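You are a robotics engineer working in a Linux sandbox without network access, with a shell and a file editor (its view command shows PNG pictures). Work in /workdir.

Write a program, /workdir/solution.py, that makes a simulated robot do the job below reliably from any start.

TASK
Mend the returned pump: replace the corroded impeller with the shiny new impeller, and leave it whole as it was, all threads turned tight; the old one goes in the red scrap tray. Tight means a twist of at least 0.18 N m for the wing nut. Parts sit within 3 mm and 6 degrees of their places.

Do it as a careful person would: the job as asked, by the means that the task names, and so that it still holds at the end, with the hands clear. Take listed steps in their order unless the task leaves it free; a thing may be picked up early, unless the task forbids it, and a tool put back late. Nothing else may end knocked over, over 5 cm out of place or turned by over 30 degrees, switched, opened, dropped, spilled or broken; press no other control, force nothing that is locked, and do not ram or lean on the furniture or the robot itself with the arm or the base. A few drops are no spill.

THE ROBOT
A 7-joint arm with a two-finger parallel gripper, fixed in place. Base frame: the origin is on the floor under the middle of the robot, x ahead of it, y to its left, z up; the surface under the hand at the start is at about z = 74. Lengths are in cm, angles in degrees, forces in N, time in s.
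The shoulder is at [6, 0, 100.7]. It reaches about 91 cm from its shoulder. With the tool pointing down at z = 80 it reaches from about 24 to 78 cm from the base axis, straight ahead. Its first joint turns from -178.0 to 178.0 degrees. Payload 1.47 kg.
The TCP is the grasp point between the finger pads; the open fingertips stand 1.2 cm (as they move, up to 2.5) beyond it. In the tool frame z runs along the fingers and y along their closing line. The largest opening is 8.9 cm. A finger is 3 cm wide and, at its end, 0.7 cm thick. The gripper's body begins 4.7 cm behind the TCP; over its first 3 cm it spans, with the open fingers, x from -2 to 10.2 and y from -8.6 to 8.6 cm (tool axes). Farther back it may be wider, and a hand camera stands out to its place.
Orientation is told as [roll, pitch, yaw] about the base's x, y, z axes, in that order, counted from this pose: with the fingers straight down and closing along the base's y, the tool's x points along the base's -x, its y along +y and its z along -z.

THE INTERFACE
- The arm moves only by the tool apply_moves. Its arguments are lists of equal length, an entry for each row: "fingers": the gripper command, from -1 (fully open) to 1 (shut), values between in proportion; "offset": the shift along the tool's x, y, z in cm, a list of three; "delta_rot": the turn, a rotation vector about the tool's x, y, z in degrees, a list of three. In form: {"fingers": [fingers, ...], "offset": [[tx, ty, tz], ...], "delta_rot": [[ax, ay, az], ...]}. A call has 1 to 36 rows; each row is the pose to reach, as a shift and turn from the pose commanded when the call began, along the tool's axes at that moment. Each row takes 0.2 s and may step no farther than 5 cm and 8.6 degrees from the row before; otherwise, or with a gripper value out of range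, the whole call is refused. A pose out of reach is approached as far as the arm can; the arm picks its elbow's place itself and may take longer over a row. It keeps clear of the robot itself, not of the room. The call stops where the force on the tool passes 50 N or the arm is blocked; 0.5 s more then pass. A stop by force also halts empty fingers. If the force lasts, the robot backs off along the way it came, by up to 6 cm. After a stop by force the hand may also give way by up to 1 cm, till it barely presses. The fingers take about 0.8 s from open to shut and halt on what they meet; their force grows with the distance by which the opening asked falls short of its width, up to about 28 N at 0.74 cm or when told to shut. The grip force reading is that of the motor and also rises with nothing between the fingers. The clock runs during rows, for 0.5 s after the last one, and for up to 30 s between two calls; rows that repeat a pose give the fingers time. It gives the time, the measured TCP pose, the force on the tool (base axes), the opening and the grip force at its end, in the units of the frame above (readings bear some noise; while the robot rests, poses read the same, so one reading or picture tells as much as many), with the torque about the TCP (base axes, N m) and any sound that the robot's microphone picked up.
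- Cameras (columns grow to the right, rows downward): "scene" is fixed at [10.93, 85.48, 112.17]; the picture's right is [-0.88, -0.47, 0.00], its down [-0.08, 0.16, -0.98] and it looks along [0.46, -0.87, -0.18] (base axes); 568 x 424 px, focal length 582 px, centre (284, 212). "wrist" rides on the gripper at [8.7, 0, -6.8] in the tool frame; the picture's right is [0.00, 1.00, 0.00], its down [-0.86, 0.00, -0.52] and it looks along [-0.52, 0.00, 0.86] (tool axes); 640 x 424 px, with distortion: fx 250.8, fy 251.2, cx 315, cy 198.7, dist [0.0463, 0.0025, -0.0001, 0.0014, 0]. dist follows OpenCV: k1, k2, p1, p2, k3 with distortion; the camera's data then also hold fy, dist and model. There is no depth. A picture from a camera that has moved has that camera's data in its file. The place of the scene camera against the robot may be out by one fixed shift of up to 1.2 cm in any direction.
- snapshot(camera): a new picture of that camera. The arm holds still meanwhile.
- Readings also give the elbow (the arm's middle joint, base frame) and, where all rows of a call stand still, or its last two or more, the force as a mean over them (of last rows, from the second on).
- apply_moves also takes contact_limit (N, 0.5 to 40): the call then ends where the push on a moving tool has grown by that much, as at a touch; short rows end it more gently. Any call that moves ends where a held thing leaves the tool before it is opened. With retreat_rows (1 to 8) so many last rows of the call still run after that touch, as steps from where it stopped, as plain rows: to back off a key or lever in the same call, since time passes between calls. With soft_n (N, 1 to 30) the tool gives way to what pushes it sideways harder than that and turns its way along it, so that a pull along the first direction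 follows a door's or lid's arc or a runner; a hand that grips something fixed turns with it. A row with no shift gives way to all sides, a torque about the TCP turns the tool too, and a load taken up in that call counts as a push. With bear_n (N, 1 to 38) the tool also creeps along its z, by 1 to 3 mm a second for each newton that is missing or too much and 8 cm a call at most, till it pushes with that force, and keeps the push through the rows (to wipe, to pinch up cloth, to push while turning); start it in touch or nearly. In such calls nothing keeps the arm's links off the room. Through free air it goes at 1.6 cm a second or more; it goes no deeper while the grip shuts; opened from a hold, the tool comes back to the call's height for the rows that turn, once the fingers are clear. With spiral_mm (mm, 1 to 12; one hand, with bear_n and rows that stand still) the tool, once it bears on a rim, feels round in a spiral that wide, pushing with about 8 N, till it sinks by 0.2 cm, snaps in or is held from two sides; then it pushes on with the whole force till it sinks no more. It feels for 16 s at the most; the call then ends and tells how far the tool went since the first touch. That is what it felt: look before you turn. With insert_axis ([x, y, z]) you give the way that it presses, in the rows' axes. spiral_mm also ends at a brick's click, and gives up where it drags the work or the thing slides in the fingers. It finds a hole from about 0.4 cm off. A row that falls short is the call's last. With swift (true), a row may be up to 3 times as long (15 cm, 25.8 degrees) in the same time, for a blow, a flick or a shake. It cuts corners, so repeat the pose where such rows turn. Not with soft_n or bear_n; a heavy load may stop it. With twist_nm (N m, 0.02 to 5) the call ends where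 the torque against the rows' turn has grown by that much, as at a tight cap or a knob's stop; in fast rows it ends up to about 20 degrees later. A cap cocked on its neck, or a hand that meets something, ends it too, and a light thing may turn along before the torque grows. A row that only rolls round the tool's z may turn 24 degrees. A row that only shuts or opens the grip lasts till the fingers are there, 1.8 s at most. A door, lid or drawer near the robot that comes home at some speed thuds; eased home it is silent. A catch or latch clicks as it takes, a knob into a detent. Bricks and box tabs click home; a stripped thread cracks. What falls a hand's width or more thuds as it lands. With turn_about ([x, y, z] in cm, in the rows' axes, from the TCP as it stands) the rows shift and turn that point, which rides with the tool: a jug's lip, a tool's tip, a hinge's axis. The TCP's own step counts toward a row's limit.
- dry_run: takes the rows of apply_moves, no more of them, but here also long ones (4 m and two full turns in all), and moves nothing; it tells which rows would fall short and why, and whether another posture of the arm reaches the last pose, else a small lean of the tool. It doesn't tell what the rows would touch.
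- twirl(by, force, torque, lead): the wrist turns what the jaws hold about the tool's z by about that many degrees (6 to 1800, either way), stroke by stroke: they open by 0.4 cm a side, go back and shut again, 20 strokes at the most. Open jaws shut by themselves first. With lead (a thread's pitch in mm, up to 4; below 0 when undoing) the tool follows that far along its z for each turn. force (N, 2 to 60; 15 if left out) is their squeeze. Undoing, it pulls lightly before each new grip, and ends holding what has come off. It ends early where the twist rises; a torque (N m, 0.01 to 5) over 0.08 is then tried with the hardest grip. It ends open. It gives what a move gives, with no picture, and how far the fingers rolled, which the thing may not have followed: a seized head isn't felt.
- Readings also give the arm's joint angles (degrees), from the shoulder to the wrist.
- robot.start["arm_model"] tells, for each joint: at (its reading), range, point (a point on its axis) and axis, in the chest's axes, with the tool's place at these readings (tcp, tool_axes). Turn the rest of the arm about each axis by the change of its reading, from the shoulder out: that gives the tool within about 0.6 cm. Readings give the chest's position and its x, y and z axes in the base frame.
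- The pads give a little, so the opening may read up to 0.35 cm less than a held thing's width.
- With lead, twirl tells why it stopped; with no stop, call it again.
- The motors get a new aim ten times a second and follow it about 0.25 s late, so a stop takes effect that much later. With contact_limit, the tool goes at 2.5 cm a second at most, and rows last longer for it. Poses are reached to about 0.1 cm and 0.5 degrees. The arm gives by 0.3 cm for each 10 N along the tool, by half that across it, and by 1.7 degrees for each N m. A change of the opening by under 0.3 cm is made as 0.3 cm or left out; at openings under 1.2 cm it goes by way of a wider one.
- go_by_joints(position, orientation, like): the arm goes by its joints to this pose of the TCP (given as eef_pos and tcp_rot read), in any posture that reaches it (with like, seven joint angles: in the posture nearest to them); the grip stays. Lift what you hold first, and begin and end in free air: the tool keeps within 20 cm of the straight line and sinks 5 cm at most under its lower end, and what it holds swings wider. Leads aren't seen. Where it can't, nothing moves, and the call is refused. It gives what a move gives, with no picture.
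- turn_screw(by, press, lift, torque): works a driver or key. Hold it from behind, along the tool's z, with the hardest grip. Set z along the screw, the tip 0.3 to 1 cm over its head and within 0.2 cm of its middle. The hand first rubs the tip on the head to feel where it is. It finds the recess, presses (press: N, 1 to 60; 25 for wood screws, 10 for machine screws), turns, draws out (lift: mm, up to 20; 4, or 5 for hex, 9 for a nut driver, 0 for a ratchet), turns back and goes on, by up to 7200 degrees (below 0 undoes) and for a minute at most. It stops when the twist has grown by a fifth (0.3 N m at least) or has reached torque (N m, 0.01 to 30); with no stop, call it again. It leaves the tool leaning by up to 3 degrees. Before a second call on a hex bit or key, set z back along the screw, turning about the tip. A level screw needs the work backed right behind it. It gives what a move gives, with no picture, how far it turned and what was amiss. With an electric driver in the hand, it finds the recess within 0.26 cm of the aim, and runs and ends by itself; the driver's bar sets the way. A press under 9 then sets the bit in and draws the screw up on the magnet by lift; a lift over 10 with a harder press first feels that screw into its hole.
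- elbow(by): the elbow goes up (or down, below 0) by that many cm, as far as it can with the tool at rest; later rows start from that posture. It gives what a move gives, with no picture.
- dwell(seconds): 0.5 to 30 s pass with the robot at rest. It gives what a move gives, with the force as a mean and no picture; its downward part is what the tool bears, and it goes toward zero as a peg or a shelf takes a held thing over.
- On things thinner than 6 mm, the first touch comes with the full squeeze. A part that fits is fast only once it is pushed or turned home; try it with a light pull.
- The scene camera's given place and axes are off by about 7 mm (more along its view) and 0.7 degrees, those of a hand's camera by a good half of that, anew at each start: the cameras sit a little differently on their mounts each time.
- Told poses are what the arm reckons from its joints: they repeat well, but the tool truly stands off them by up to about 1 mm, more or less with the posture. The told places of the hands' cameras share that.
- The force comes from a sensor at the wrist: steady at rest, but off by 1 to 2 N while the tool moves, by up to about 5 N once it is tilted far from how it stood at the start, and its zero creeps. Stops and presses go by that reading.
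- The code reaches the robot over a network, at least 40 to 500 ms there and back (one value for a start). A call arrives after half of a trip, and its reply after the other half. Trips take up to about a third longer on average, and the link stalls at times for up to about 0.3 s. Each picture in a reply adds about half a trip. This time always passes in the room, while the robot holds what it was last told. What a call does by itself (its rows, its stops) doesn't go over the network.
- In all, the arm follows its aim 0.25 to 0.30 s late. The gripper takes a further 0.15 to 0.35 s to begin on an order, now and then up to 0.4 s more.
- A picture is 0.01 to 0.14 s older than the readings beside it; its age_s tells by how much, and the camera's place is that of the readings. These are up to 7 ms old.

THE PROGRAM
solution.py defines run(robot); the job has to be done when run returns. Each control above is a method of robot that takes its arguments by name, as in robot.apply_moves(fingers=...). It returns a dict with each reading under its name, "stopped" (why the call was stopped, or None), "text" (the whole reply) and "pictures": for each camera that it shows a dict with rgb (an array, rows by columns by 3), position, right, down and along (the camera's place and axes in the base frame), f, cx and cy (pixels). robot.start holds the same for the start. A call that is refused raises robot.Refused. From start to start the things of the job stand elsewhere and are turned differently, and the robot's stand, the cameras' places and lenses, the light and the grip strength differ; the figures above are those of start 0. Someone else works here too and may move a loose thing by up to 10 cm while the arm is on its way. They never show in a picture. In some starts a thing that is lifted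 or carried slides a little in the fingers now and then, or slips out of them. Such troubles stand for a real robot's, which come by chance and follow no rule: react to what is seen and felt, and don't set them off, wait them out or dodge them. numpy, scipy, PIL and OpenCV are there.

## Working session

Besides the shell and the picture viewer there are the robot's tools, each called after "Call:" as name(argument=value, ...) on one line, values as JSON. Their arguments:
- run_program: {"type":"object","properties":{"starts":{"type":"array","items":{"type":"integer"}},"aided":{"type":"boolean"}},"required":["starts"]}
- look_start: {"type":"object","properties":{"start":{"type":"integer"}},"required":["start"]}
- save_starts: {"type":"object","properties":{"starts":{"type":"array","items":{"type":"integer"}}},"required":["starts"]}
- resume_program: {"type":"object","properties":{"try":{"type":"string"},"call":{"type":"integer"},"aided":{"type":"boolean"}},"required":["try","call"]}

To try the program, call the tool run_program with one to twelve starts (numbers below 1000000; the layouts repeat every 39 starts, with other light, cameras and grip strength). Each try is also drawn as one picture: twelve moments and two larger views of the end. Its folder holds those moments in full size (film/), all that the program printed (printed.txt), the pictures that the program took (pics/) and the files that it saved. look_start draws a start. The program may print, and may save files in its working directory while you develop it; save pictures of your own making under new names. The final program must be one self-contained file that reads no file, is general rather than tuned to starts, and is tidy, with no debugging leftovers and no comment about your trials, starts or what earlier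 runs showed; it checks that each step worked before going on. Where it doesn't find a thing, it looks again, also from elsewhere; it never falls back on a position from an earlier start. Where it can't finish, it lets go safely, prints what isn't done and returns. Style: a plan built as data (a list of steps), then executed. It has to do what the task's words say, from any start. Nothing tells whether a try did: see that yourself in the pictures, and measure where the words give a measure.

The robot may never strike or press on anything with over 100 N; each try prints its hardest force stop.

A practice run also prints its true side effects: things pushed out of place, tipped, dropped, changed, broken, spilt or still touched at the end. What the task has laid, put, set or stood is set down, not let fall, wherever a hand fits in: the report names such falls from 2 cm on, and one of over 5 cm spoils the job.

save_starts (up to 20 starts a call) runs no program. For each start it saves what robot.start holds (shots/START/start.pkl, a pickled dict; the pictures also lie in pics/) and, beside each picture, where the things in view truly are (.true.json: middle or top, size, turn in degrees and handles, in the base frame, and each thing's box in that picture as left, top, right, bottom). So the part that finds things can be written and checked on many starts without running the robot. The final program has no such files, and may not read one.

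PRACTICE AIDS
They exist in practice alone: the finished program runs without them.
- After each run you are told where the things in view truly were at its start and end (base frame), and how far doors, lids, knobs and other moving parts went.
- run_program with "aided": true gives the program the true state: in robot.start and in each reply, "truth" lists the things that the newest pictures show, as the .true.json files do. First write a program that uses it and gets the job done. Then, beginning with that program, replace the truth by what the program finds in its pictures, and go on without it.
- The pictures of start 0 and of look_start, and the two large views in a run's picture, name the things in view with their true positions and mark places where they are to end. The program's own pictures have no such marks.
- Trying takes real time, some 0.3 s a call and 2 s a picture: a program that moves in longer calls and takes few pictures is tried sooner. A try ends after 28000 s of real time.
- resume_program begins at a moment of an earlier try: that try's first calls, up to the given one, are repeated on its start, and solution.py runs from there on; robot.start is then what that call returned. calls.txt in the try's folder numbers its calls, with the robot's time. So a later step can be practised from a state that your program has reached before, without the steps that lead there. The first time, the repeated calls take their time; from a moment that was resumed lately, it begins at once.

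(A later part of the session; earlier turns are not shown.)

```bash
cd /workdir; cat src/b_view.py src/c_bench.py
```

```text
# ---------------------------------------------------------------- pictures

@dataclass
class Camera:
    """What has been learnt about the wrist camera: its error on the mount, the bench's colour."""
    error: np.ndarray = field(default_factory=lambda: np.zeros(6))
    grey: np.ndarray = None


def hull_order(points):
    return cv2.convexHull(points.astype(np.float32), returnPoints=False).ravel()


def paint(polygons, shape, corner=(0, 0)):
    image = np.zeros(shape, np.uint8)
    for q in polygons:
        q = np.clip(q[hull_order(q)] - corner, -2000, 2000)
        cv2.fillConvexPoly(image, np.round(q * 16).astype(np.int32), 1, cv2.LINE_8, 4)
    return image


def disc(radius):
    size = 2 * int(round(radius)) + 1
    return cv2.getStructuringElement(cv2.MORPH_ELLIPSE, (size, size))


def sample(image, uv, how=cv2.INTER_LINEAR):
    uv = np.clip(uv, -1e4, 1e4).astype(np.float32)
    return cv2.remap(image, uv[..., 0], uv[..., 1], how)


class View:
    """A picture of the wrist camera, with its projection and its colour masks."""

    def __init__(self, picture, tool, gap, camera, hidden=()):
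        self.camera, self.tool = camera, tool
        self.focal = np.array([picture["f"], picture.get("fy", picture["f"])])
        self.centre = np.array([picture["cx"], picture["cy"]])
        self.dist = np.array(picture.get("dist", np.zeros(5)), float)
        axes = np.c_[picture["right"], picture["down"], picture["along"]]
        self.told = Pose(np.array(picture["position"], float), Rotation.from_matrix(axes).as_matrix())
        self.size = picture["rgb"].shape[:2]

        fingers = paint([self.pixels(tool(piece)) for piece in finger_pieces(gap) + list(hidden)], self.size)
        fingers[-36:] = 1
        self.open = 1 - cv2.dilate(fingers, disc(4 if camera.error.any() else 14))

        rgb = picture["rgb"].astype(np.float32)
        if camera.grey is None:
            camera.grey = np.median(rgb[self.open > 0], axis=0)
        r, g, b = np.moveaxis(rgb * (110.0 / camera.grey).astype(np.float32), 2, 0)
        self.light = (r + g + b) / 3
        self.channels = np.dstack([self.light / 2, r - b, g - (r + b) / 2])
        warm, yellow = (r - b) / (r + b + 12), (g - b) / (g + b + 12)
        masks = {"brass": (np.minimum(yellow, 0.7 * warm) > 0.11) & (yellow > 0.4 * warm),
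                 "brown": (warm > 0.1) & (yellow > 0.1 * warm) & (yellow < 0.55 * warm),
                 "blue": warm < -0.12,
                 "red": (warm > 0.17) & (yellow < 0.15 * warm)}
        self.mask = {name: (mask * self.open).astype(np.float32) for name, mask in masks.items()}
        self.tint = np.hypot(warm, yellow)

    @property
    def pose(self):
        error = self.camera.error
        return self.told @ Pose(error[3:], turn(*error[:3]))

    def pixels(self, points):
        pose = self.pose
        q = (points - pose.p) @ pose.R
        flat = q[..., :2] / np.maximum(q[..., 2:], 1e-3)
        x, y = flat[..., 0], flat[..., 1]
        rr = np.minimum(x * x + y * y, 9.0)
        k1, k2, p1, p2, k3 = self.dist
        k = 1 + rr * (k1 + rr * (k2 + rr * k3))
        bent = np.stack([x * k + 2 * p1 * x * y + p2 * (rr + 2 * x * x),
                         y * k + 2 * p2 * x * y + p1 * (rr + 2 * y * y)], -1)
        return bent * self.focal + self.centre

    def outlines(self, pieces, pose):
        corners = self.pixels(pose(np.concatenate(pieces)))
        return np.split(corners, np.cumsum([len(piece) for piece in pieces])[:-1])

    def ray(self, uv):
        K = np.array([[self.focal[0], 0, self.centre[0]], [0, self.focal[1], self.centre[1]], [0, 0, 1]])
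        x, y = cv2.undistortPoints(np.array([[uv]], float), K, self.dist).ravel()
        return self.pose.R @ [x, y, 1.0]

    def point_at(self, uv, z):
        origin, ray = self.pose.p, self.ray(uv)
        return origin + ray * (z - origin[2]) / min(ray[2], -0.05)

    def scale_at(self, p):
        """Pixels for each cm at a point."""
        pose = self.pose
        return self.focal[0] / max((p - pose.p) @ pose.R[:, 2], 1.0)


def grid(middle, half, cell):
    """Points of a level square, rows along y and columns along x."""
    steps = np.arange(-round(half / cell), round(half / cell) + 1) * cell
    x, y = np.meshgrid(middle[0] + steps, middle[1] + steps)
    return np.dstack([x, y, np.full_like(x, middle[2])])


def match(view, shape, pose, reach):
    """Slides a shape's silhouette over its colour's mask: the best overlap and the pixel shift."""
    polygons = view.outlines(shape.pieces, pose)
    corners = np.concatenate(polygons)
    rim = max(2, round(0.25 * view.scale_at(pose.p)))
    low, high = corners.min(0).astype(int) - rim - 1, corners.max(0).astype(int) + rim + 2
    if (high < 0).any() or (low > view.size[::-1]).any() or (high - low).max() > 400:
        return 0.0, np.zeros(2)
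    inside = paint(polygons, tuple(high - low)[::-1], low).astype(np.float32)
    around = cv2.dilate(inside, disc(rim)) - inside
    reach = int(np.ceil(reach))
    window = tuple(high - low + 2 * reach)
    crop = np.float32([[1, 0, reach - low[0]], [0, 1, reach - low[1]]])
    colour = cv2.warpAffine(view.mask[shape.colour], crop, window)
    visible = cv2.warpAffine(view.open.astype(np.float32), crop, window)
    hit = cv2.matchTemplate(colour, inside, cv2.TM_CCORR)
    spill = cv2.matchTemplate(colour, around, cv2.TM_CCORR)
    seen = np.maximum(cv2.matchTemplate(visible, inside, cv2.TM_CCORR), 0.6 * inside.sum())
    _, score, _, at = cv2.minMaxLoc(hit / (seen + spill + 1))
    return score, np.array(at, float) - reach


def depth_inside(polygons, points):
    depth = np.full(len(points), -1e9)
    for q in polygons:
        q = q[hull_order(q)]
        side = np.roll(q, -1, 0) - q
        normal = np.c_[side[:, 1], -side[:, 0]] / np.maximum(np.hypot(*side.T), 1e-9)[:, None]
        depth = np.maximum(depth, ((q * normal).sum(1) - points @ normal.T).min(1))
    return depth


class Edges:
    """Points along the outline of some polygons, each paired with the nearest edge in a picture."""

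    def __init__(self, view, polygons, reach):
        corners = np.concatenate(polygons)
        first, second, share, offset = [], [], [], 0
        for i, q in enumerate(polygons):
            a = hull_order(q)
            b = np.roll(a, -1)
            length = np.r_[0, np.cumsum(np.hypot(*(q[b] - q[a]).T))]
            along = np.linspace(0, length[-1], int(min(length[-1] / 1.5, 120)), endpoint=False)
            k = np.searchsorted(length, along, "right") - 1
            t = ((along - length[k]) / np.diff(length)[k])[:, None]
            free = depth_inside(polygons[:i] + polygons[i + 1:], q[a[k]] * (1 - t) + q[b[k]] * t) < -0.7
            first.append(offset + a[k][free])
            second.append(offset + b[k][free])
            share.append(t[free])
            offset += len(q)
        self.first, self.second, self.share = map(np.concatenate, (first, second, share))
        side = corners[self.second] - corners[self.first]
        self.normal = np.c_[side[:, 1], -side[:, 0]] / np.hypot(*side.T)[:, None]
        points = self.points(polygons)

        steps = np.arange(-reach - 0.75, reach + 0.76, 0.25)
        lines = points[:, None] + self.normal[:, None] * steps[None, :, None]
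        self.visible = sample(view.open, lines, cv2.INTER_NEAREST).all(1)
        profile = sample(view.channels, lines, cv2.INTER_CUBIC)
        slope = np.linalg.norm(profile[:, 4:] - profile[:, :-4], axis=2)
        before, here, after = slope[:, :-2], slope[:, 1:-1], slope[:, 2:]
        merit = np.sqrt(here) * np.exp(-0.5 * (steps[3:-3] / reach) ** 2) * ((here > before) & (here >= after))
        best = np.arange(len(points)), merit.argmax(1)
        bend = np.minimum(before[best] - 2 * here[best] + after[best], -1e-6)
        shift = steps[3:-3][best[1]] + np.clip(0.125 * (before[best] - after[best]) / bend, -0.25, 0.25)
        self.found = self.visible & (merit[best] > 2)
        self.target = points + self.normal * shift[:, None]

    def points(self, polygons):
        corners = np.concatenate(polygons)
        return corners[self.first] * (1 - self.share) + corners[self.second] * self.share

    def misses(self, polygons):
        return ((self.points(polygons) - self.target) * self.normal).sum(1)[self.found]


def align(model, start, stiffness, reaches=(3.0, 2.0, 1.5)):
    """Fits model(x), a list of (view, polygons), to the pictures' edges.

    Gives x and the share of the visible outline that lies on an edge.
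    """
    x = start = np.array(start, float)
    for reach in reaches:
        edges = [Edges(view, polygons, reach) for view, polygons in model(x)]

        def misses(x):
            return np.concatenate([e.misses(polygons) for e, (_, polygons) in zip(edges, model(x))])

        x = least_squares(lambda x: np.r_[misses(x), (x - start) * stiffness], x,
                          loss="cauchy", f_scale=reach / 4, max_nfev=25, ftol=1e-4).x
    return x, (np.abs(misses(x)) < 0.8).sum() / max(sum(e.visible.sum() for e in edges), 20)


def refine(views, shape, pose, freedom=(0, 1, 5), reaches=(3.0, 2.0, 1.5)):
    """Fits the chosen ones of a part's x, y, z and three turns to its edges in some views."""
    freedom = list(freedom)

    def posed(x):
        change = np.zeros(6)
        change[freedom] = x
        return Pose(pose.p + change[:3], turn(*change[3:]) @ pose.R)

    def model(x):
        at = posed(x)
        return [(view, view.outlines(pieces, at)) for view in views
                for pieces in [shape.pieces] + [[mark] for mark in shape.marks]]

    stiffness = np.array([0.5, 0.5, 0.5, 0.02, 0.02, 0.02])[freedom]
    x, quality = align(model, np.zeros(len(freedom)), stiffness, reaches)
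    return posed(x), quality


def hexagon_yaw(view, middle, bright=False):
    """Direction of a corner of the dark (or bright) hexagon round a point, and how clearly it shows."""
    points = grid(middle, 0.9, 0.025)
    image = cv2.GaussianBlur(sample(view.light, view.pixels(points), cv2.INTER_CUBIC), (0, 0), 1.0)
    slope = cv2.Sobel(image, cv2.CV_32F, 1, 0) + 1j * cv2.Sobel(image, cv2.CV_32F, 0, 1)
    offset = (points[..., 0] - middle[0]) + 1j * (points[..., 1] - middle[1])
    weight = np.abs(slope) ** 2 * np.exp(-0.5 * ((np.abs(offset) - (0.32 if bright else 0.45)) / 0.14) ** 2)
    weight *= np.cos(np.angle(slope) - np.angle(offset)) * (-1 if bright else 1) > 0.7
    sixth = (weight * np.exp(6j * np.angle(slope))).sum() / (weight.sum() + 1e-9)
    return wrap(np.degrees(np.angle(sixth)) / 6 + 30.0, 60.0), abs(sixth)


def pump_candidates(views, middle, half):
    """Places where a blue disc has three brass spots round it: (score, pose) each, best first."""
    cell = 0.4
    points = grid(middle + (NUT_SEAT + 1.0) * UP, half, cell)
    angles = np.arange(0, 120, 6.0)
    score = np.ones((len(angles),) + points.shape[:2], np.float32)
    for view in views:
        uv = view.pixels(points)
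        hidden = 1 - view.open.astype(np.float32)
        blue = sample(view.mask["blue"] + 0.3 * hidden, uv)
        brass = cv2.GaussianBlur(sample(view.mask["brass"] + 0.05 * hidden, uv), (0, 0), 0.7 / cell)
        core, wide = disc(3.6 / cell).astype(np.float32), disc(11 / cell).astype(np.float32)
        filled = cv2.filter2D(blue, -1, core / core.sum())
        alone = 1 - cv2.filter2D(blue, -1, wide / wide.sum())
        for i, angle in enumerate(angles):
            spots = [cv2.warpAffine(brass, np.c_[np.eye(2), -STUD_RADIUS / cell * heading(angle + a)[:2]],
                                    brass.shape[::-1]) for a in (0, 120, 240)]
            score[i] *= filled ** 2 * alone * np.prod(np.clip(spots, 0, 0.4) / 0.4, axis=0) ** 0.5
    best, found = score.max(0) ** (1 / len(views)), []
    while len(found) < 3 and best.max() > 0.1:
        row, column = np.unravel_index(best.argmax(), best.shape)
        yaw = angles[score[:, row, column].argmax()]
        found.append((best.max(), standing(level(points[row, column], middle[2]), yaw)))
        cv2.circle(best, (int(column), int(row)), int(10 / cell), 0.0, -1)
    return found


def stud(pump, k, height=0.0):
    return pump.p + STUD_RADIUS * heading(pump.yaw + 120.0 * k) + height * UP


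def calibrate(views, pump, camera):
    """Fits the pump's place, its nuts' turns and the camera's error to views from several sides."""
    def nut_at(x, k):
        return standing(stud(standing(level(x, pump.p[2]), x[2]), k, NUT_SEAT), x[3 + k])

    x = np.r_[pump.p[:2], pump.yaw, np.zeros(3), camera.error]
    for reach in (1.8, 0.6):
        sightings = []
        for k in range(3):
            trials = {yaw: [match(view, NUT, standing(nut_at(x, k).p, yaw), reach * view.scale_at(nut_at(x, k).p))
                            for view in views] for yaw in range(0, 180, 10)}
            x[3 + k] = max(trials, key=lambda yaw: sum(score for score, _ in trials[yaw]))
            sightings += [(view, k, view.pixels(nut_at(x, k).p + UP) + shift)
                          for view, (score, shift) in zip(views, trials[x[3 + k]]) if score > 0.4]
        if len(sightings) < 7:
            return None

        def misses(y):
            camera.error = y[6:]
            return np.concatenate([view.pixels(nut_at(y, k).p + UP) - uv for view, k, uv in sightings]
                                  + [y[6:], y[3:6] - x[3:6]])

        x = least_squares(misses, x, loss="soft_l1").x
        x = least_squares(misses, x, loss="cauchy").x
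        camera.error = x[6:]

    def model(y):
        camera.error = y[6:]
        return [(view, view.outlines(NUT.pieces, nut_at(y, k))) for view in views for k in range(3)]

    x, quality = align(model, x, np.r_[np.full(6, 0.01), np.ones(6)])
    camera.error = x[6:]
    return standing(level(x, pump.p[2]), x[2]), [nut_at(x, k) for k in range(3)], quality


def recognise(view, shape, z, accept):
    """All parts of a shape that stand at height z in a view: (score, pose) each."""
    mask = cv2.morphologyEx(view.mask[shape.colour], cv2.MORPH_CLOSE, disc(2)).astype(np.uint8)
    _, _, stats, centres = cv2.connectedComponentsWithStats(mask)
    found = []
    for stat, centre in zip(stats[1:], centres[1:]):
        p = level(view.point_at(centre, z + shape.height / 2), z)
        scale = view.scale_at(p)
        area = paint(view.outlines(shape.pieces, standing(p, 0.0)), view.size).sum()
        if not (0.3 * area < stat[cv2.CC_STAT_AREA] < 2.5 * area and accept(p)):
            continue
        found.append(best_match(view, shape, standing(p, 0.0), 0.6 * shape.radius * scale))
    return [(score, pose) for score, pose in found if score > 0.55]


def best_match(view, shape, pose, reach):
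    """The turn and place near a pose at which a shape covers its colour best: (score, pose)."""
    turns = [0.0] if shape.marks else np.arange(-shape.period / 2, shape.period / 2, 7.5)
    score, shift, pose = max((match(view, shape, pose.turned(a), reach) + (pose.turned(a),) for a in turns),
                             key=lambda trial: trial[0])
    middle = pose(shape.height / 2 * UP)
    return score, pose.shifted(view.point_at(view.pixels(middle) + shift, middle[2]) - middle)


class BenchMap:
    """Where the bench has been seen bare, and how far its free room reaches."""
    HALF, CELL = 50.0, 0.5

    def __init__(self, middle):
        self.middle = middle
        self.points = grid(middle, self.HALF, self.CELL)
        self.from_middle = np.linalg.norm(self.points - middle, axis=2)
        self.bare = np.zeros(self.from_middle.shape, bool)
        self.low = self.from_middle < 12.0
        self.room = np.zeros(self.bare.shape, np.float32)

    def bare_in(self, view):
        light = cv2.GaussianBlur(np.log(view.light + 10), (0, 0), 1.2)
        slope = np.hypot(cv2.Sobel(light, cv2.CV_32F, 1, 0), cv2.Sobel(light, cv2.CV_32F, 0, 1)) / 8
        plain = (slope < 0.016) & (cv2.blur(view.tint, (5, 5)) < 0.075) & (view.open > 0)
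        plain = cv2.morphologyEx(plain.astype(np.uint8), cv2.MORPH_OPEN, disc(3))
        labels = cv2.connectedComponents(plain, connectivity=4)[1].astype(np.float32)
        labels = sample(labels, view.pixels(self.points), cv2.INTER_NEAREST).astype(int)
        seed = self.bare if self.bare.any() else np.abs(self.from_middle - 12.0) < 2.0
        share = np.bincount(labels[seed], minlength=labels.max() + 1) / np.maximum(np.bincount(labels.ravel()), 1)
        counts = np.bincount(labels[seed], minlength=labels.max() + 1)
        share[0] = counts[0] = 0
        return (labels > 0) & ((labels == counts.argmax()) | (share[labels] > 0.7))

    def add(self, view):
        self.bare |= self.bare_in(view)
        uv = view.pixels(self.points)
        self.low |= (sample(view.mask["red"], uv) > 0.5)
        region = cv2.morphologyEx((self.bare | self.low).astype(np.uint8), cv2.MORPH_CLOSE, disc(4))
        outlines = cv2.findContours(region, cv2.RETR_EXTERNAL, cv2.CHAIN_APPROX_SIMPLE)[0]
        region = cv2.drawContours(np.zeros_like(region), [max(outlines, key=cv2.contourArea)], 0, 1, -1)
        self.room = self.distances(region) - self.distances(1 - region)

    def distances(self, region):
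        return cv2.distanceTransform(region.astype(np.uint8), cv2.DIST_L2, 5) * self.CELL

    def value(self, layer, points):
        cells = (np.atleast_2d(points)[:, :2] - self.middle[:2] + self.HALF) / self.CELL
        column, row = np.clip(np.round(cells).astype(int), 0, len(layer) - 1).T
        return layer[row, column]
```

```bash
cd /workdir; cat src/d_arm.py src/z_dev.py lib.py ed.py dig.py show.py
```

```text
# ---------------------------------------------------------------- the arm

class Dropped(Failure):
    """The held part is no longer between the fingers."""


class Arm:
    """Moves of the tool, given in the base frame."""

    def __init__(self, robot):
        self.robot, self.reading = robot, robot.start
        self.camera = Camera()
        self.pose = self.measured
        self.opening = self.gap

    @property
    def measured(self):
        R = Rotation.from_euler("xyz", self.reading["tcp_rot"], degrees=True).as_matrix()
        return Pose(np.array(self.reading["eef_pos"], float), R @ POINTING_DOWN)

    @property
    def gap(self):
        return self.reading["finger_gap"]

    def follow(self, poses, **guards):
        """Runs through poses, one a row. Tells whether a guard or a force stopped it."""
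        fingers = float(np.clip(1 - 2 * self.opening / WIDEST, -1, 1))
        for first in range(0, len(poses), 36):
            part = poses[first:first + 36]
            rows = [self.pose.inverse() @ pose for pose in part]
            self.reading = self.robot.apply_moves(
                fingers=[fingers] * len(rows), offset=[row.p.tolist() for row in rows],
                delta_rot=[turn_vector(row.R).tolist() for row in rows], **guards)
            stop, text = self.reading["stopped"] or "", self.reading["text"]
            if "row's line" in stop:
                way, gone = part[-1].p - self.pose.p, self.measured.p - self.pose.p
                share = np.clip(gone @ way / max(way @ way, 1e-9), 0, 1)
                self.pose = Pose(self.pose.p + share * way, part[int(share * (len(part) - 1))].R)
            elif stop or "bear_n" in guards or "out of reach" in text:
                self.pose = self.measured
            else:
                self.pose = part[-1]
            if "left the tool" in stop:
                raise Dropped("a part left the fingers")
            if stop:
                return True
        return False

    def move(self, goal, step=3.0, rest=1, **guards):
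        """A straight move, the wrist turning the way that keeps it inside its range."""
        start = self.pose
        spin = wrap(bearing(goal.p) - bearing(start.p)) - (wrist_angle(goal) - wrist_angle(start))
        lean = turn_vector(start.R.T @ turn(z=-spin) @ goal.R)
        count = max(1, int(np.ceil(max(np.linalg.norm(goal.p - start.p) / step,
                                       (abs(spin) + np.linalg.norm(lean)) / 8.0))))
        shares = [(i + 1) / count for i in range(count)] + [1.0] * rest
        return self.follow([Pose(start.p + t * (goal.p - start.p), turn(z=t * spin) @ start.R @ turn(*(t * lean)))
                            for t in shares], **guards)

    def lower(self, by, limit=2.5, step=0.12):
        """Goes down till it touches; tells whether it did."""
        return self.move(self.pose.raised(-by), step=step, rest=0, contact_limit=limit)

    def roll(self, angle, step=22.5, **guards):
        count = max(1, int(np.ceil(abs(angle) / step)))
        return self.follow([self.pose.turned(-angle * (i + 1) / count) for i in range(count)], **guards)

    def bear(self, force, **guards):
        return self.follow([self.pose] * 5, bear_n=force, insert_axis=(-UP @ self.pose.R).tolist(), **guards)

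    def grip(self, opening):
        self.opening = opening
        self.follow([self.pose])

    def swing_to(self, goal):
        """Goes by the joints, into the posture with the elbow up."""
        angles = Rotation.from_matrix(goal.R @ POINTING_DOWN).as_euler("xyz", degrees=True)
        self.reading = self.robot.go_by_joints(
            position=goal.p.tolist(), orientation=angles.tolist(),
            like=[float(bearing(goal.p)), 20, 0, 90, 0, 70, float(wrist_angle(goal))])
        self.pose = self.measured if self.reading["stopped"] else goal
        self.follow([self.pose])

    def straighten(self):
        if abs(self.reading["joint angles"][2]) > 25:
            self.reading = self.robot.elbow(by=15)

    def look(self, hidden=()):
        picture = self.robot.snapshot(camera="wrist")["pictures"]["wrist"]
        return View(picture, self.measured, self.gap, self.camera, hidden)


# ================= practice wrapper =================
import pickle, traceback, time, functools
np.set_printoptions(precision=2, suppress=True, linewidth=200)
_log = open('log.txt', 'w')
def log(*a):
    _log.write(' '.join(str(x) for x in a) + '\n'); _log.flush()
_S = dict(job=None, n=0, snap=0, stack=[], truth=None)
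def _fmt(x):
    if isinstance(x, Pose): return f'P({x.p[0]:.2f},{x.p[1]:.2f},{x.p[2]:.2f} y{wrap(x.yaw):.1f} t{min(x.tilt,180-x.tilt) if x.tilt>150 else x.tilt:.1f})'
    if isinstance(x, Part): return x.name
    if isinstance(x, (tuple, list)): return '[' + ','.join(map(_fmt, x[:4])) + ']'
    if isinstance(x, (float, np.floating)): return f'{x:.2f}'
    if isinstance(x, (np.ndarray, int, bool, np.bool_, str)) or x is None: return str(x)
    return '.'
class _Robot:
    def __init__(s, r): s.r = r; s.start = r.start; s.Refused = r.Refused; s.last = r.start
    def __getattr__(s, name):
        def call(**kw):
            l = getattr(s.r, name)(**kw); _S['n'] += 1
            if name == 'snapshot':
                k = _S['snap']; _S['snap'] += 1; job = _S['job']; P = l['pictures'][kw['camera']]
                held = [p for p in job.parts if p.hold]
                pickle.dump(dict(P=P, eef=s.last['eef_pos'], rot=s.last['tcp_rot'], gap=s.last['finger_gap'], truth=l.get('truth'), stack=list(_S['stack']),
                                 error=job.arm.camera.error, grey=job.arm.camera.grey, bench=job.bench, pump=job.pump and (job.pump.p, job.pump.R),
                                 poses={p.name: (p.pose.p, p.pose.R) for p in job.parts if p.pose},
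                                 held=held and (held[0].name, held[0].hold.p, held[0].hold.R)), open(f'p{k:03d}.pkl', 'wb'))
                T = [(t['name'][:6], t.get('centre'), t['yaw'], t.get('tilt')) for t in l.get('truth') or [] if 'leaflet' not in t['name']]
                log(f'    #{_S["n"]} SNAP p{k:03d}', *T)
                return l
            s.last = l
            extra = [x for x in l['text'].split('\n') if x.split(':')[0] not in ('time_s','eef_pos','tcp_rot','contact_force','wrist_torque','finger_gap','grasp_force','joint angles','elbow','chest position','chest axes','mean force',"joints allow a turn about the tool's z of") and not x.startswith('stopped in')]
            g = {k: (round(v, 2) if isinstance(v, float) else v) for k, v in kw.items() if k not in ('fingers', 'offset', 'delta_rot', 'insert_axis', 'like', 'position', 'orientation')}
            log(f'    #{_S["n"]}', name[:5], len(kw.get('fingers', [])), g or '', 't', l['time_s'], l['eef_pos'], l['tcp_rot'], 'F', l['contact_force'], 'T', l['wrist_torque'][2], 'gap', l['finger_gap'], l['grasp_force'],
                'J', [int(j) for j in l['joint angles']], ('STOP ' + l['stopped'][11:60]) if l['stopped'] else '', extra or '')
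            return l
        return call
def _trace(f, name, method=True):
    @functools.wraps(f)
    def g(*a, **k):
        d = len(_S['stack']); _S['stack'].append(name)
        if method: log('>' * (d + 1), name, *map(_fmt, a[1:]))
        try: r = f(*a, **k)
        except BaseException as e:
            log('!' * (d + 1), name, repr(e)); raise
        finally: _S['stack'].pop()
        if r is not None or name == 'measure': log('<' * (d + 1), name, _fmt(r), *[_fmt(x.pose) for x in a[1:] if isinstance(x, Part) and x.pose])
        return r
    return g
for _n, _f in list(vars(Job).items()):
    if callable(_f) and _n not in ('__init__', 'above', 'rise', 'clearance', 'grasps', 'descend', 'travel', 'regrip_nut', 'turn_nut', 'spot', 'tool_for', 'look_at'): setattr(Job, _n, _trace(_f, _n))
for _n in ('calibrate', 'refine', 'hexagon_yaw', 'pump_candidates'): globals()[_n] = _trace(globals()[_n], _n, False)
_init = Job.__init__
def _init2(s, robot): _init(s, robot); _S['job'] = s
Job.__init__ = _init2
_run = run
def run(robot):
    try: _run(_Robot(robot))
    except Exception: log(traceback.format_exc()); print(traceback.format_exc()[-600:])
import glob,pickle,os,sys,time
exec(''.join(open(f).read() for f in sorted(glob.glob('/workdir/src/[a-y]_*.py'))))
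from mont import mont
from crop import crop
np.set_printoptions(precision=2,suppress=True,linewidth=200)
def tool_of(eef,rot): return Pose(np.array(eef,float),Rotation.from_euler('xyz',rot,degrees=True).as_matrix()@POINTING_DOWN)
def load(f,cam):
    d=pickle.load(open(f,'rb')); v=View(d['P'],tool_of(d['eef'],d['rot']),d.get('gap',4),cam); v.d=d; v.bgr=np.ascontiguousarray(d['P']['rgb'][...,::-1]); return v
def truth(v,name): return [t for t in v.d['truth'] if name in t['name']]
def over(v,polys,S=3,h=None,col=(0,255,0)):
    c=np.concatenate(polys); m=(c.min(0)+c.max(0))/2; h=h or (c.max(0)-c.min(0)).max()/2+8; S=S if S<20 else S/2/h
    im=crop(v.bgr,m[0],m[1],h,S)
    for q in polys: cv2.polylines(im,[np.round((q[hull_order(q)]-m+h)*S*16).astype(np.int32)],True,col,1,cv2.LINE_AA,4)
    return im
def masks(v):
    o=(v.bgr*0.5).astype(np.uint8)
    for k,c in dict(brass=(0,255,255),brown=(0,90,160),blue=(255,80,0),red=(0,0,255)).items(): o[v.mask[k]>0]=c
    cv2.drawContours(o,cv2.findContours(v.open,cv2.RETR_LIST,cv2.CHAIN_APPROX_NONE)[0],-1,(0,255,0),1)
    return o
def loadp(f):
    d=pickle.load(open(f,'rb')); v=load(f,Camera(d['error'].copy(),d['grey'])); v.poses={k:Pose(*x) for k,x in d['poses'].items()}
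    v.held=d['held'] and (d['held'][0],Pose(*d['held'][1:])); v.stack=d['stack']; return v
def sub(f,a,b):
    f='/workdir/src/'+f; s=open(f).read(); assert s.count(a)==1,(f,a,s.count(a)); open(f,'w').write(s.replace(a,b))
from lib import *
import re
KEY={'wing':'wing nut','cove':'impeller cover','corr':'corroded','new ':'shiny'}
def digest(run,slides=True):
    L=open(f'{run}/log.txt').read().split('\n'); out=[]; step=''; last=''
    for i,l in enumerate(L):
        if l.startswith('> '): step=l[2:24]
        if l.startswith('    #') and 'SNAP' not in l: last=l
        if 'left the' in l and l.startswith('    #'):
            out.append(f'[{step}] LEFT '+' '.join(l.split()[:1])+' '+re.search(r't [\d.]+ (\[.*?\])',l).group(0)+(' thud' if 'thud' in l else ''))
        elif l.startswith('    #') and 'heard' in l: out.append(f'[{step}] {l.split()[0]} '+l[l.index('heard'):][:30])
        elif re.match(r'!+ ',l) and not L[i-1].startswith('!') and 'a part left' not in l: out.append(f'[{step}] {last.split()[0]} '+l[:90])
        elif re.match(r'<+ (measure|close_on|screw_on|fit_\w+|verify\w*|check_hold|try_\w+) False',l): out.append(f'[{step}] {last.split()[0]} '+l[:30])
        elif 'spiral' in l or 'out of reach' in l or 'elbow' in l or ('STOP' in l and 'force on the tool chang' not in l and 'torque grew' not in l): out.append(f'[{step}] '+l.split()[0]+' '+('spiral' if 'spiral' in l else 'elbow' if 'elbow' in l else l[l.index(' J ')+30:][:90]))
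        m=re.search(r'SNAP (p\d+)',l)
        if m and slides and 'check_hold' in L[i-1]:
            v=loadp(f'{run}/{m.group(1)}.pkl')
            if not v.held or not v.d['truth']: continue
            P=v.tool@v.held[1]; n=v.held[0][:4]; T=truth(v,KEY[n])
            if not T: continue
            c=P(np.array([0,0,{'wing':.9,'cove':1.25}.get(n,1.1)]))
            t=min(T,key=lambda t:np.linalg.norm(t['centre']-c)); tc=np.array(t['centre'])
            if n=='cove': tc=tc+0.85*heading(t['yaw']+90)
            e=(tc-c)@v.tool.R
            if np.linalg.norm(e)<3 and (np.linalg.norm(e)>0.3 or t.get('tilt',0)>2): out.append(f'[{step}] slide {m.group(1)} {e} tilt {t.get("tilt")}')
    return out
if __name__=='__main__':
    for run in sorted(glob.glob(f'runs/{sys.argv[1]}_start*'),key=lambda r:int(r.split('start')[1])):
        o=digest(run); print(run[5:],open(run+'/printed.txt').read()[:60].split('\n')[0]); prev=None
        for x in o[:int(sys.argv[2]) if len(sys.argv)>2 else 14]: print('    ',x)
from lib import *
# show.py run:pic[:x,y,z or name] ...
ims=[];labs=[]
for a in sys.argv[1:]:
    p=a.split(':'); v=loadp(f'runs/{p[0]}/p{int(p[1]):03d}.pkl')
    if len(p)>2:
        c=np.array(eval(p[2]),float); uv=v.pixels(c); h=float(p[3] if len(p)>3 else 4)*v.scale_at(c); ims.append(crop(v.bgr,*uv,h,190/h))
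    else: ims.append(cv2.resize(v.bgr,(380,252),interpolation=cv2.INTER_AREA))
    labs.append(p[0][4:].replace('start','s')+':'+p[1])
mont(ims,'v/a.png',4,labels=labs)
```

```bash
cd /workdir; cat src/e_job.py
```

```text
# ---------------------------------------------------------------- the job

@dataclass(eq=False)
class Part:
    name: str
    shape: Shape
    pose: Pose = None      # where it was last seen or left
    home: Pose = None      # its place on the pump
    hold: Pose = None      # its pose in the tool frame, while it is held
    mounted: bool = False


class Job:
    def __init__(self, robot):
        self.arm = Arm(robot)
        self.bench = START_SURFACE
        self.pump = self.map = None
        self.nuts = [Part(f"wing nut {k + 1}", NUT, mounted=True) for k in range(3)]
        self.cover = Part("cover", COVER, mounted=True)
        self.old = Part("corroded impeller", OLD_IMPELLER, mounted=True)
        self.new = Part("new impeller", NEW_IMPELLER)
        self.tray = Part("scrap tray", TRAY)
        self.parts = self.nuts + [self.cover, self.old, self.new, self.tray]
        self.hub_top = None

    # -- getting about

    def above(self, tool, height=TRAVEL_HEIGHT):
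        return within_reach(Pose(level(tool.p, max(tool.p[2], self.bench + height)), tool.R))

    def rise(self):
        if self.arm.pose.p[2] < self.bench + TRAVEL_HEIGHT - 0.5:
            self.arm.move(self.above(self.arm.pose), rest=0)

    def travel(self, tool):
        """Up, across, and down again with a guard."""
        arm = self.arm
        if apart(arm.pose.p, tool.p) > 1.0 or abs(wrap(arm.pose.yaw - tool.yaw)) > 10:
            self.rise()
            if arm.move(self.above(tool)):
                raise Failure("the arm met something on its way")
            arm.straighten()
        self.descend(tool)

    def descend(self, tool):
        arm = self.arm
        if tool.p[2] < arm.pose.p[2] - 0.3 and arm.move(tool, step=0.5, contact_limit=5):
            raise Failure("the hand met something on its way down")
        if np.linalg.norm(arm.pose.p - tool.p) > 0.01:
            arm.move(tool)

    def look_at(self, spot, height=TRAVEL_HEIGHT, side=None):
        """A picture from above, with the spot a little ahead of the camera."""
        side = side or (1 if wrist_angle(self.arm.pose) > 0 else -1)
        tool = tool_with_wrist(level(spot, self.bench + height), 90.0 * side)
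        self.travel(within_reach(tool.shifted((CAMERA_OFFSET - 0.3 * height) * heading(tool.yaw))))
        return self.arm.look([part.hold(piece) for part in self.parts if part.hold for piece in part.shape.pieces])

    def clearance(self, tool, part):
        """How far the open hand stays from the pump and the other parts, and from unknown room."""
        points = tool(hand_points(part.shape.opening))
        x, y, z = self.pump.inverse()(points).T
        top = NUT_SEAT + 2.4 if self.cover.mounted else STUD_TOP
        gaps = [np.maximum(np.hypot(x, y) - 6.5, z - top),
                np.maximum(np.hypot(x, y) - 1.3 * PLATE_HALF, z - PLATE_TOP)]
        for other in self.parts:
            if other is not part and other.pose and not other.mounted:
                x, y, z = other.pose.inverse()(points).T
                side = (np.abs(np.maximum(np.abs(x) - 7.0, np.abs(y) - 5.5)) - 0.5 if other is self.tray
                        else np.hypot(x, y) - other.shape.radius)
                gaps.append(np.maximum(side, z - other.shape.height))
        return np.min(gaps), self.map.value(self.map.room, points).min()

    def easiest(self, tools, part, free=False):
        """Of some tool poses, the one that the arm reaches with the most room round the hand."""
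        def cost(tool):
            near, room = (9.0, 9.0) if free else self.clearance(tool, part)
            wrist = wrist_angle(tool)
            return (10 * max(0, 1.2 - near) + max(0, 3 - room) + 0.15 * (180 - tool.tilt)
                    + 0.01 * max(0, abs(wrist) - 100) + 0.002 * abs(wrist - wrist_angle(self.arm.pose)))

        tools = [tool for tool in tools
                 if abs(wrist_angle(tool)) < WRIST_RANGE and reach_margin(tool.raised(2.0)) > 0]
        if not tools:
            raise Failure(f"the {part.name} is out of reach")
        return min(tools, key=cost)

    def probe(self, p, expected):
        """The height of a top, felt with the shut fingertips."""
        arm = self.arm
        self.rise()
        arm.grip(0.0)
        self.travel(self.above(tool_with_wrist(p, np.copysign(90.0, wrist_angle(arm.pose)))))
        if not arm.lower(arm.pose.p[2] - FINGERTIP - expected - 1.0, limit=4, step=0.4):
            if not arm.lower(4.0, step=0.08):
                raise Failure("nothing was felt where the pump's top should be")
        top = arm.measured.p[2] - FINGERTIP + 0.04
        arm.move(arm.pose.raised(0.6), rest=0)
        return top

    # -- finding things

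    def find_pump(self):
        arm = self.arm
        arm.grip(0.0)
        height = max(arm.pose.p[2], self.bench + SURVEY_HEIGHT)
        for direction in (0, -35, 35, -70, 70):
            for out, wrist in ((62, 150.0), (56, 90.0), (56, -90.0)):
                arm.swing_to(within_reach(tool_with_wrist(level(out * heading(direction), height), wrist)))
                arm.camera.grey = None
                middle = level(60 * heading(direction), self.bench)
                for _, guess in pump_candidates([arm.look()], middle, 32.0):
                    if self.measure_pump(guess):
                        return
        raise Failure("no pump was seen")

    def measure_pump(self, guess):
        arm = self.arm

        def view_from(back, ahead, height, wrist):
            tool = tool_with_wrist(guess.p - back * heading(bearing(guess.p)) + height * UP, wrist)
            self.travel(within_reach(tool.shifted(ahead * heading(tool.yaw))))
            return arm.look()

        arm.camera.grey = None
        far = [view_from(6, 2, SURVEY_HEIGHT, wrist) for wrist in (90, -90)]
        found = pump_candidates(far, guess.p, 6.0)
        if not found:
            return False
        guess = found[0][1]
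        near = [view_from(back, 4, TRAVEL_HEIGHT + 0.5, wrist)
                for back, wrist in ((9, -90), (0, -90), (0, 0), (0, 90), (9, 90))]
        knob = COVER_SEAT + COVER.height
        for felt in (False, True):
            if felt:
                self.bench = self.probe(guess.p, self.bench + knob) - knob
            fit = calibrate(far + near, standing(level(guess.p, self.bench), guess.yaw), arm.camera)
            if not fit or fit[2] < 0.5:
                arm.camera.error = np.zeros(6)
                self.rise()
                return False
            guess = fit[0]
        self.pump = guess
        for nut, pose in zip(self.nuts, fit[1]):
            nut.pose = nut.home = pose
        self.cover.pose = self.cover.home = self.pump.raised(COVER_SEAT)
        self.map = BenchMap(self.pump.p)
        for view in far + near:
            self.map.add(view)
        for part in (self.new, self.tray):
            part.pose = next(filter(None, (self.spot(view, part) for view in far + near)), None)
        return True

    def spot(self, view, part):
        """The part's pose, if a view shows it on the bench."""
        middle = part.shape.height / 2 * UP
        others = [view.point_at(view.pixels(other.pose(middle)), self.bench + middle[2]) for other in self.parts
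                  if other is not part and other.pose and other.shape is part.shape]

        def accept(p):
            return (self.map.value(self.map.room, p)[0] > 0 and apart(p, self.pump.p) > 6.0
                    and all(apart(p, q) > 2.0 for q in others))

        found = [pose for _, pose in recognise(view, part.shape, self.bench, accept)]
        near = (part.pose or self.pump).p
        return min(found, key=lambda pose: apart(pose.p, near), default=None)

    def locate(self, part):
        """Looks for a part where it was last, then from other places all round."""
        looks = [(part.pose.p, TRAVEL_HEIGHT, None)] if part.pose else []
        middle = (part.pose or self.pump).p
        for direction, distance in ((0, 0), (90, 20), (-90, 20), (180, 18)):
            spot = middle + distance * heading(bearing(middle) + direction)
            looks += [(spot, SURVEY_HEIGHT, side) for side in (1, -1)]
        for spot, height, side in looks:
            view = self.look_at(spot, height, side)
            self.map.add(view)
            pose = self.spot(view, part)
            if pose and (height > TRAVEL_HEIGHT or apart(pose.p, spot) > 4.0):
                part.pose = pose
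                view = self.look_at(pose.p, TRAVEL_HEIGHT + 2 * part.shape.height)
                pose = self.spot(view, part)
            if pose:
                part.pose = pose
                return view
        raise Failure(f"the {part.name} was not found")

    def look_round(self):
        for part in (self.tray, self.new):
            if not part.pose:
                self.locate(part)

    def measure(self, view, part):
        """Brings a standing part's pose up to date from a close view; tells whether it is there."""
        shape = part.shape
        score, pose = best_match(view, shape, part.pose, 1.0 * view.scale_at(part.pose.p))
        if shape.marks:
            pose = standing(pose.p, hexagon_yaw(view, pose(shape.height * UP))[0])
        pose, quality = refine([view], shape, pose, (0, 1) if shape.marks else (0, 1, 5))
        if score < 0.5 or quality < 0.5:
            return False
        part.pose = pose.turned(wrap(pose.yaw - part.pose.yaw, shape.period) - (pose.yaw - part.pose.yaw))
        return True

    # -- handling

    def grasps(self, part):
        shape, pose = part.shape, part.pose
        yaws = (0, 180) if shape is NUT else range(0, 360, 15)
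        return [tool_at(pose.p + (shape.grip_height + 0.02 * abs(lean)) * UP, pose.yaw + yaw, lean)
                for yaw in yaws for lean in (0, -8, 8, -16, 16, -24, 24)]

    def close_on(self, part):
        """Shuts the fingers on a part and notes how it lies in them."""
        arm = self.arm
        before = arm.measured
        arm.grip(0.0)
        if abs(arm.gap - part.shape.grip_width) > 0.2:
            arm.grip(part.shape.opening)
            return False
        hold = before.inverse() @ part.pose
        part.hold = Pose(hold.p * [1, 0, 1], hold.R)
        return True

    def pick_up(self, part):
        arm = self.arm
        for _ in range(5):
            self.rise()
            arm.grip(part.shape.opening)
            self.locate(part)
            tool = self.easiest(self.grasps(part), part)
            self.travel(within_reach(tool.raised(4.0)))
            if not self.measure(arm.look(), part):
                continue
            nearest = sorted(self.grasps(part), key=lambda g: np.linalg.norm(g.R - tool.R))[0]
            self.descend(nearest.raised(2.5))
            self.descend(nearest)
            if self.close_on(part):
                return self.lift(part)
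        raise Failure(f"the {part.name} could not be picked up")

    def lift(self, part):
        self.arm.move(self.arm.pose.raised(1.5), step=0.5)
        part.mounted = False
        self.check_hold(part)

    def check_hold(self, part):
        if self.arm.gap < part.shape.grip_width - 0.2:
            raise Dropped(f"the {part.name} left the fingers")
        self.arm.look()

    def tool_for(self, part, poses):
        return self.easiest([pose @ part.hold.inverse() for pose in poses], part)

    def let_go(self, part):
        part.pose, part.hold = self.arm.measured @ part.hold, None
        self.arm.grip(part.shape.opening)
        self.arm.move(within_reach(self.arm.pose.raised(4.0)))

    def free_spot(self, part):
        """A bare place near the pump where the hand has room."""
        bench, points = self.map, self.map.points
        radius = part.shape.radius
        space = np.minimum(bench.distances(bench.bare) - radius, bench.from_middle - 13.0 - radius / 2)
        for other in self.parts:
            if other is not part and other.pose and not other.mounted:
                space = np.minimum(space, np.linalg.norm(points - level(other.pose.p, self.bench), axis=2)
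                                   - other.shape.radius - radius - 1.0)
        out = np.hypot(points[..., 0], points[..., 1])
        cost = (bench.from_middle + 10 * np.maximum(0, 3.5 - space) + 2 * np.maximum(0, 14 - bench.room)
                + np.maximum(0, 52 - out) + 3 * np.maximum(0, out - 70))
        best = np.unravel_index(cost.argmin(), cost.shape)
        if space[best] < 1.0:
            raise Failure(f"there is no room on the bench for the {part.name}")
        return points[best]

    def set_down(self, part, spot):
        arm = self.arm
        yaw = (arm.pose @ part.hold).yaw
        tool = self.tool_for(part, [standing(spot, yaw + a) for a in range(0, 360, 15)])
        self.travel(tool.raised(1.5))
        self.check_hold(part)
        if not arm.lower(2.5):
            raise Failure(f"the {part.name} did not touch down")
        self.let_go(part)
        part.pose = standing(level(part.pose.p, spot[2]), part.pose.yaw)

    def park(self, part):
        self.set_down(part, self.free_spot(part))
        self.measure(self.arm.look(), part)

    def carry(self, part, take, put):
        """Takes a part and puts it somewhere; finds it again if it is lost on the way."""
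        for _ in range(6):
            try:
                if not part.hold:
                    (take if part.mounted else self.pick_up)(part)
                if put(part) is not False:
                    return
            except Dropped:
                if part.hold:
                    part.pose, part.hold = self.arm.measured @ part.hold, None
                self.arm.look()
        raise Failure(f"the {part.name} kept slipping from the fingers")

    # -- the nuts

    def turn_nut(self, nut, wrist, **guards):
        """Turns the held nut till the wrist is at an angle; the hand's sway tells where the stud is."""
        arm = self.arm
        before, angle = arm.measured.p, wrist - wrist_angle(arm.pose)
        stopped = arm.roll(angle, **guards)
        if not stopped and abs(angle) > 150:
            nut.home = nut.home.shifted(level(0.4 * ((before + arm.measured.p) / 2 - nut.home.p), 0.0))
        return stopped

    def regrip_nut(self, nut, wrist, rise):
        """Opens the fingers, turns the wrist back to an angle, and shuts them on the wings."""
        arm = self.arm
        arm.grip(NUT.opening)
        arm.roll(wrist - wrist_angle(arm.pose))
        arm.move(Pose(level(nut.home.p, arm.pose.p[2] + rise), arm.pose.R), rest=0)
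        arm.grip(0.0)
        if abs(arm.gap - NUT.grip_width) > 0.2:
            raise Failure("the fingers missed a nut's wings")

    def comes_off(self):
        """A light pull on the held nut; the hand goes back if the thread still holds."""
        arm = self.arm
        start = arm.pose
        arm.move(start.raised(0.45), step=0.15, rest=2)
        if arm.reading["contact_force"][2] > -2.5:
            return True
        arm.move(start, rest=0)
        return False

    def unscrew(self, nut):
        arm = self.arm
        self.rise()
        arm.grip(NUT.opening)
        tool = tool_at(nut.pose.p + NUT.grip_height * UP, nut.pose.yaw)
        wrist = wrap(wrist_angle(tool) - 60.0, 180.0) + 60.0
        self.travel(tool_with_wrist(tool.p, wrist))
        if not self.close_on(nut):
            raise Failure(f"the fingers missed {nut.name}")
        for stroke in range(24):
            self.turn_nut(nut, -90.0)
            if stroke >= 10 and self.comes_off():
                nut.hold = Pose(np.array([0, 0, NUT.grip_height]), POINTING_DOWN)
                return self.lift(nut)
            self.regrip_nut(nut, 90.0, PITCH / 2 if stroke < 12 else 0.0)
        raise Failure(f"{nut.name} does not come off")

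    def screw_on(self, nut):
        arm = self.arm
        start = level(nut.home.p, self.bench + STUD_TOP - PILOT_DEPTH)
        yaw = nut.home.yaw + 33.0
        tools = [standing(start, yaw + a) @ nut.hold.inverse() for a in (0, 180)]
        tool = min(tools, key=lambda tool: abs(wrist_angle(tool) + 70.0))
        self.travel(tool.raised(1.2))
        self.check_hold(nut)
        arm.lower(1.6, limit=2, step=0.06)
        if arm.measured.p[2] > tool.p[2] + 0.2:
            arm.bear(5, spiral_mm=3)
        if abs(arm.measured.p[2] - tool.p[2]) > 0.2:
            arm.move(arm.pose.raised(1.5), step=0.5)
            self.park(nut)
            return False
        arm.move(Pose(level(arm.pose.p, tool.p[2] - 0.08), tool.R))
        self.turn_nut(nut, 90.0)
        self.regrip_nut(nut, -90.0, -PITCH / 2)
        self.turn_nut(nut, 90.0)
        if self.comes_off():
            return False
        nut.mounted, nut.hold = True, None
        self.tighten(nut)

    def tighten(self, nut):
        arm = self.arm
        for _ in range(20):
            self.regrip_nut(nut, -90.0, -PITCH / 2)
            if self.turn_nut(nut, 90.0, twist_nm=0.12):
                if arm.roll(150.0 - wrist_angle(arm.pose), step=2.5,
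                            twist_nm=max(0.05, TIGHTENING_TWIST - arm.reading["wrist_torque"][2])):
                    break
                arm.roll(90.0 - wrist_angle(arm.pose))
        else:
            raise Failure(f"{nut.name} does not get tight")
        nut.pose = standing(nut.home.p, arm.measured.yaw)
        arm.grip(NUT.opening)
        arm.move(within_reach(arm.pose.raised(3.0)))
        arm.look()

    # -- the cover and the impellers

    def grasp_mounted(self, part, high=0.0):
        arm = self.arm
        self.rise()
        arm.grip(part.shape.opening)
        part.pose = part.home.raised(high)
        self.travel(tool_with_wrist(part.pose(part.shape.grip_height * UP), np.copysign(90.0, wrist_angle(arm.pose))))
        if not self.close_on(part):
            raise Failure(f"the fingers missed the {part.name}")

    def pull_off(self, part):
        arm = self.arm
        self.grasp_mounted(part)
        tool = arm.pose
        if part.shape is COVER:
            arm.move(tool.raised(2.0), step=0.15)
        else:
            self.work_along(part, 2.1)
        if arm.measured.p[2] < tool.p[2] + 1.7:
            raise Failure(f"the {part.name} is stuck")
        self.lift(part)

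    def work_along(self, part, distance):
        """Moves a tight impeller along its shaft, twisting it to and fro under a light force."""
        arm = self.arm
        goal, idle = arm.pose.p[2] + distance, 0
        for _ in range(24):
            resistance = -np.sign(distance) * arm.reading["contact_force"][2]
            left = goal - arm.pose.p[2]
            if idle > 2 or (abs(left) < 0.01 and resistance < 4):
                return
            advance = np.clip(left, -0.3, 0.3) if resistance < 7 else 0.0
            held, grasp, before = arm.pose @ part.hold, part.hold.inverse(), arm.measured.p[2]
            arm.follow([held.raised(advance * min(1, (i + 1) / 12)).turned(twist) @ grasp
                        for i, twist in enumerate([6, 0, -6, 0] * 4 + [0])])
            idle = idle + 1 if abs(arm.measured.p[2] - before) < 0.04 else 0

    def look_into_pump(self):
        tool = tool_with_wrist(level(self.pump.p, self.bench + 13.4), np.copysign(90.0, wrist_angle(self.arm.pose)))
        self.travel(tool.shifted(7.5 * heading(tool.yaw)))
        return self.arm.look()

    def inspect_shaft(self):
        hub = self.pump.p + (IMPELLER_SEAT + OLD_IMPELLER.height) * UP
        self.hub_top = self.probe(hub, hub[2])
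        yaw, clearness = hexagon_yaw(self.look_into_pump(), hub - 0.5 * UP, bright=True)
        self.old.pose = self.old.home = self.new.home = standing(self.pump.p + IMPELLER_SEAT * UP, yaw)

    def scrap(self, part):
        self.locate(self.tray)
        self.set_down(part, self.tray.pose.p + TRAY_FLOOR * UP)
        self.arm.look()

    def offer(self, part, turns, entry):
        """Brings the held part just over its studs or its shaft; gives the tool's pose at the seat."""
        tool = self.easiest([part.home.turned(a) @ part.hold.inverse() for a in turns], part, free=True)
        self.travel(tool.raised(entry + 0.8))
        self.check_hold(part)
        return tool

    def give_up_seat(self, part, tool):
        self.arm.move(tool, step=0.1)
        self.park(part)
        return False

    def fit_impeller(self, part):
        arm = self.arm
        tool = self.offer(part, range(0, 360, 60), SHAFT_LENGTH)
        arm.lower(SHAFT_LENGTH + 1.2, limit=4, step=0.1)
        self.work_along(part, tool.p[2] - 0.4 - arm.pose.p[2])
        if arm.measured.p[2] > tool.p[2] + SHAFT_LENGTH - 0.5:
            arm.bear(8, spiral_mm=4)
            self.work_along(part, tool.p[2] - 0.4 - arm.pose.p[2])
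        if arm.measured.p[2] > tool.p[2] + SHAFT_LENGTH - 0.5:
            return self.give_up_seat(part, tool.raised(SHAFT_LENGTH + 1.0))
        self.let_go(part)
        part.pose, part.mounted = part.home, True
        for _ in range(4):
            high = self.probe(part.home.p, self.hub_top) - self.hub_top
            yaw, _ = hexagon_yaw(self.look_into_pump(), part.home(part.shape.height * UP))
            askew = wrap(yaw - part.home.yaw, part.shape.period)
            if high < 0.15 and abs(askew) < 3.5:
                return True
            self.grasp_mounted(part, high)
            arm.move(arm.pose.turned(-askew))
            self.work_along(part, -high - 0.5)
            self.let_go(part)
            part.pose = part.home
        raise Failure(f"the {part.name} does not go home")

    def fit_cover(self, part):
        arm = self.arm
        entry = STUD_TOP - COVER_SEAT
        tool = self.offer(part, [0], entry)
        arm.lower(entry + 1.4, limit=5, step=0.1)
        if arm.measured.p[2] > tool.p[2] + 0.3:
            arm.bear(8, spiral_mm=4)
        if arm.measured.p[2] > tool.p[2] + entry - 0.7:
            return self.give_up_seat(part, tool.raised(entry + 1.0))
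        self.let_go(part)
        part.pose, part.mounted = part.home, True
        top = part.home.p[2] + COVER.height
        for push in (10, 25):
            if self.probe(part.home.p, top) < top + 0.15:
                return True
            arm.lower(1.0)
            arm.bear(push)
        return self.probe(part.home.p, top) < top + 0.15

    def withdraw(self):
        self.rise()
        self.look_at(self.pump.p - 10 * heading(bearing(self.pump.p)), SURVEY_HEIGHT)


def plan(job):
    """The steps in order: (what it is, what does it, its arguments)."""
    return [
        ("find the pump", job.find_pump, ()),
        ("find the new impeller and the scrap tray", job.look_round, ()),
        *[(f"take off {nut.name}", job.carry, (nut, job.unscrew, job.park)) for nut in job.nuts],
        ("take off the cover", job.carry, (job.cover, job.pull_off, job.park)),
        ("see how the impeller sits", job.inspect_shaft, ()),
        ("put the corroded impeller in the scrap tray", job.carry, (job.old, job.pull_off, job.scrap)),
        ("fit the new impeller", job.carry, (job.new, job.pull_off, job.fit_impeller)),
        ("put the cover back", job.carry, (job.cover, job.pull_off, job.fit_cover)),
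        *[(f"screw on {nut.name}", job.carry, (nut, job.unscrew, job.screw_on)) for nut in job.nuts],
        ("take the hand clear", job.withdraw, ()),
    ]


def run(robot):
    job = Job(robot)
    steps = plan(job)
    for index, (name, action, arguments) in enumerate(steps):
        try:
            action(*arguments)
        except (Failure, robot.Refused) as trouble:
            print(f"Stopped at '{name}': {trouble}.")
            print("Not done: " + "; ".join(step[0] for step in steps[index:]) + ".")
            return
    print("The pump is mended.")
```

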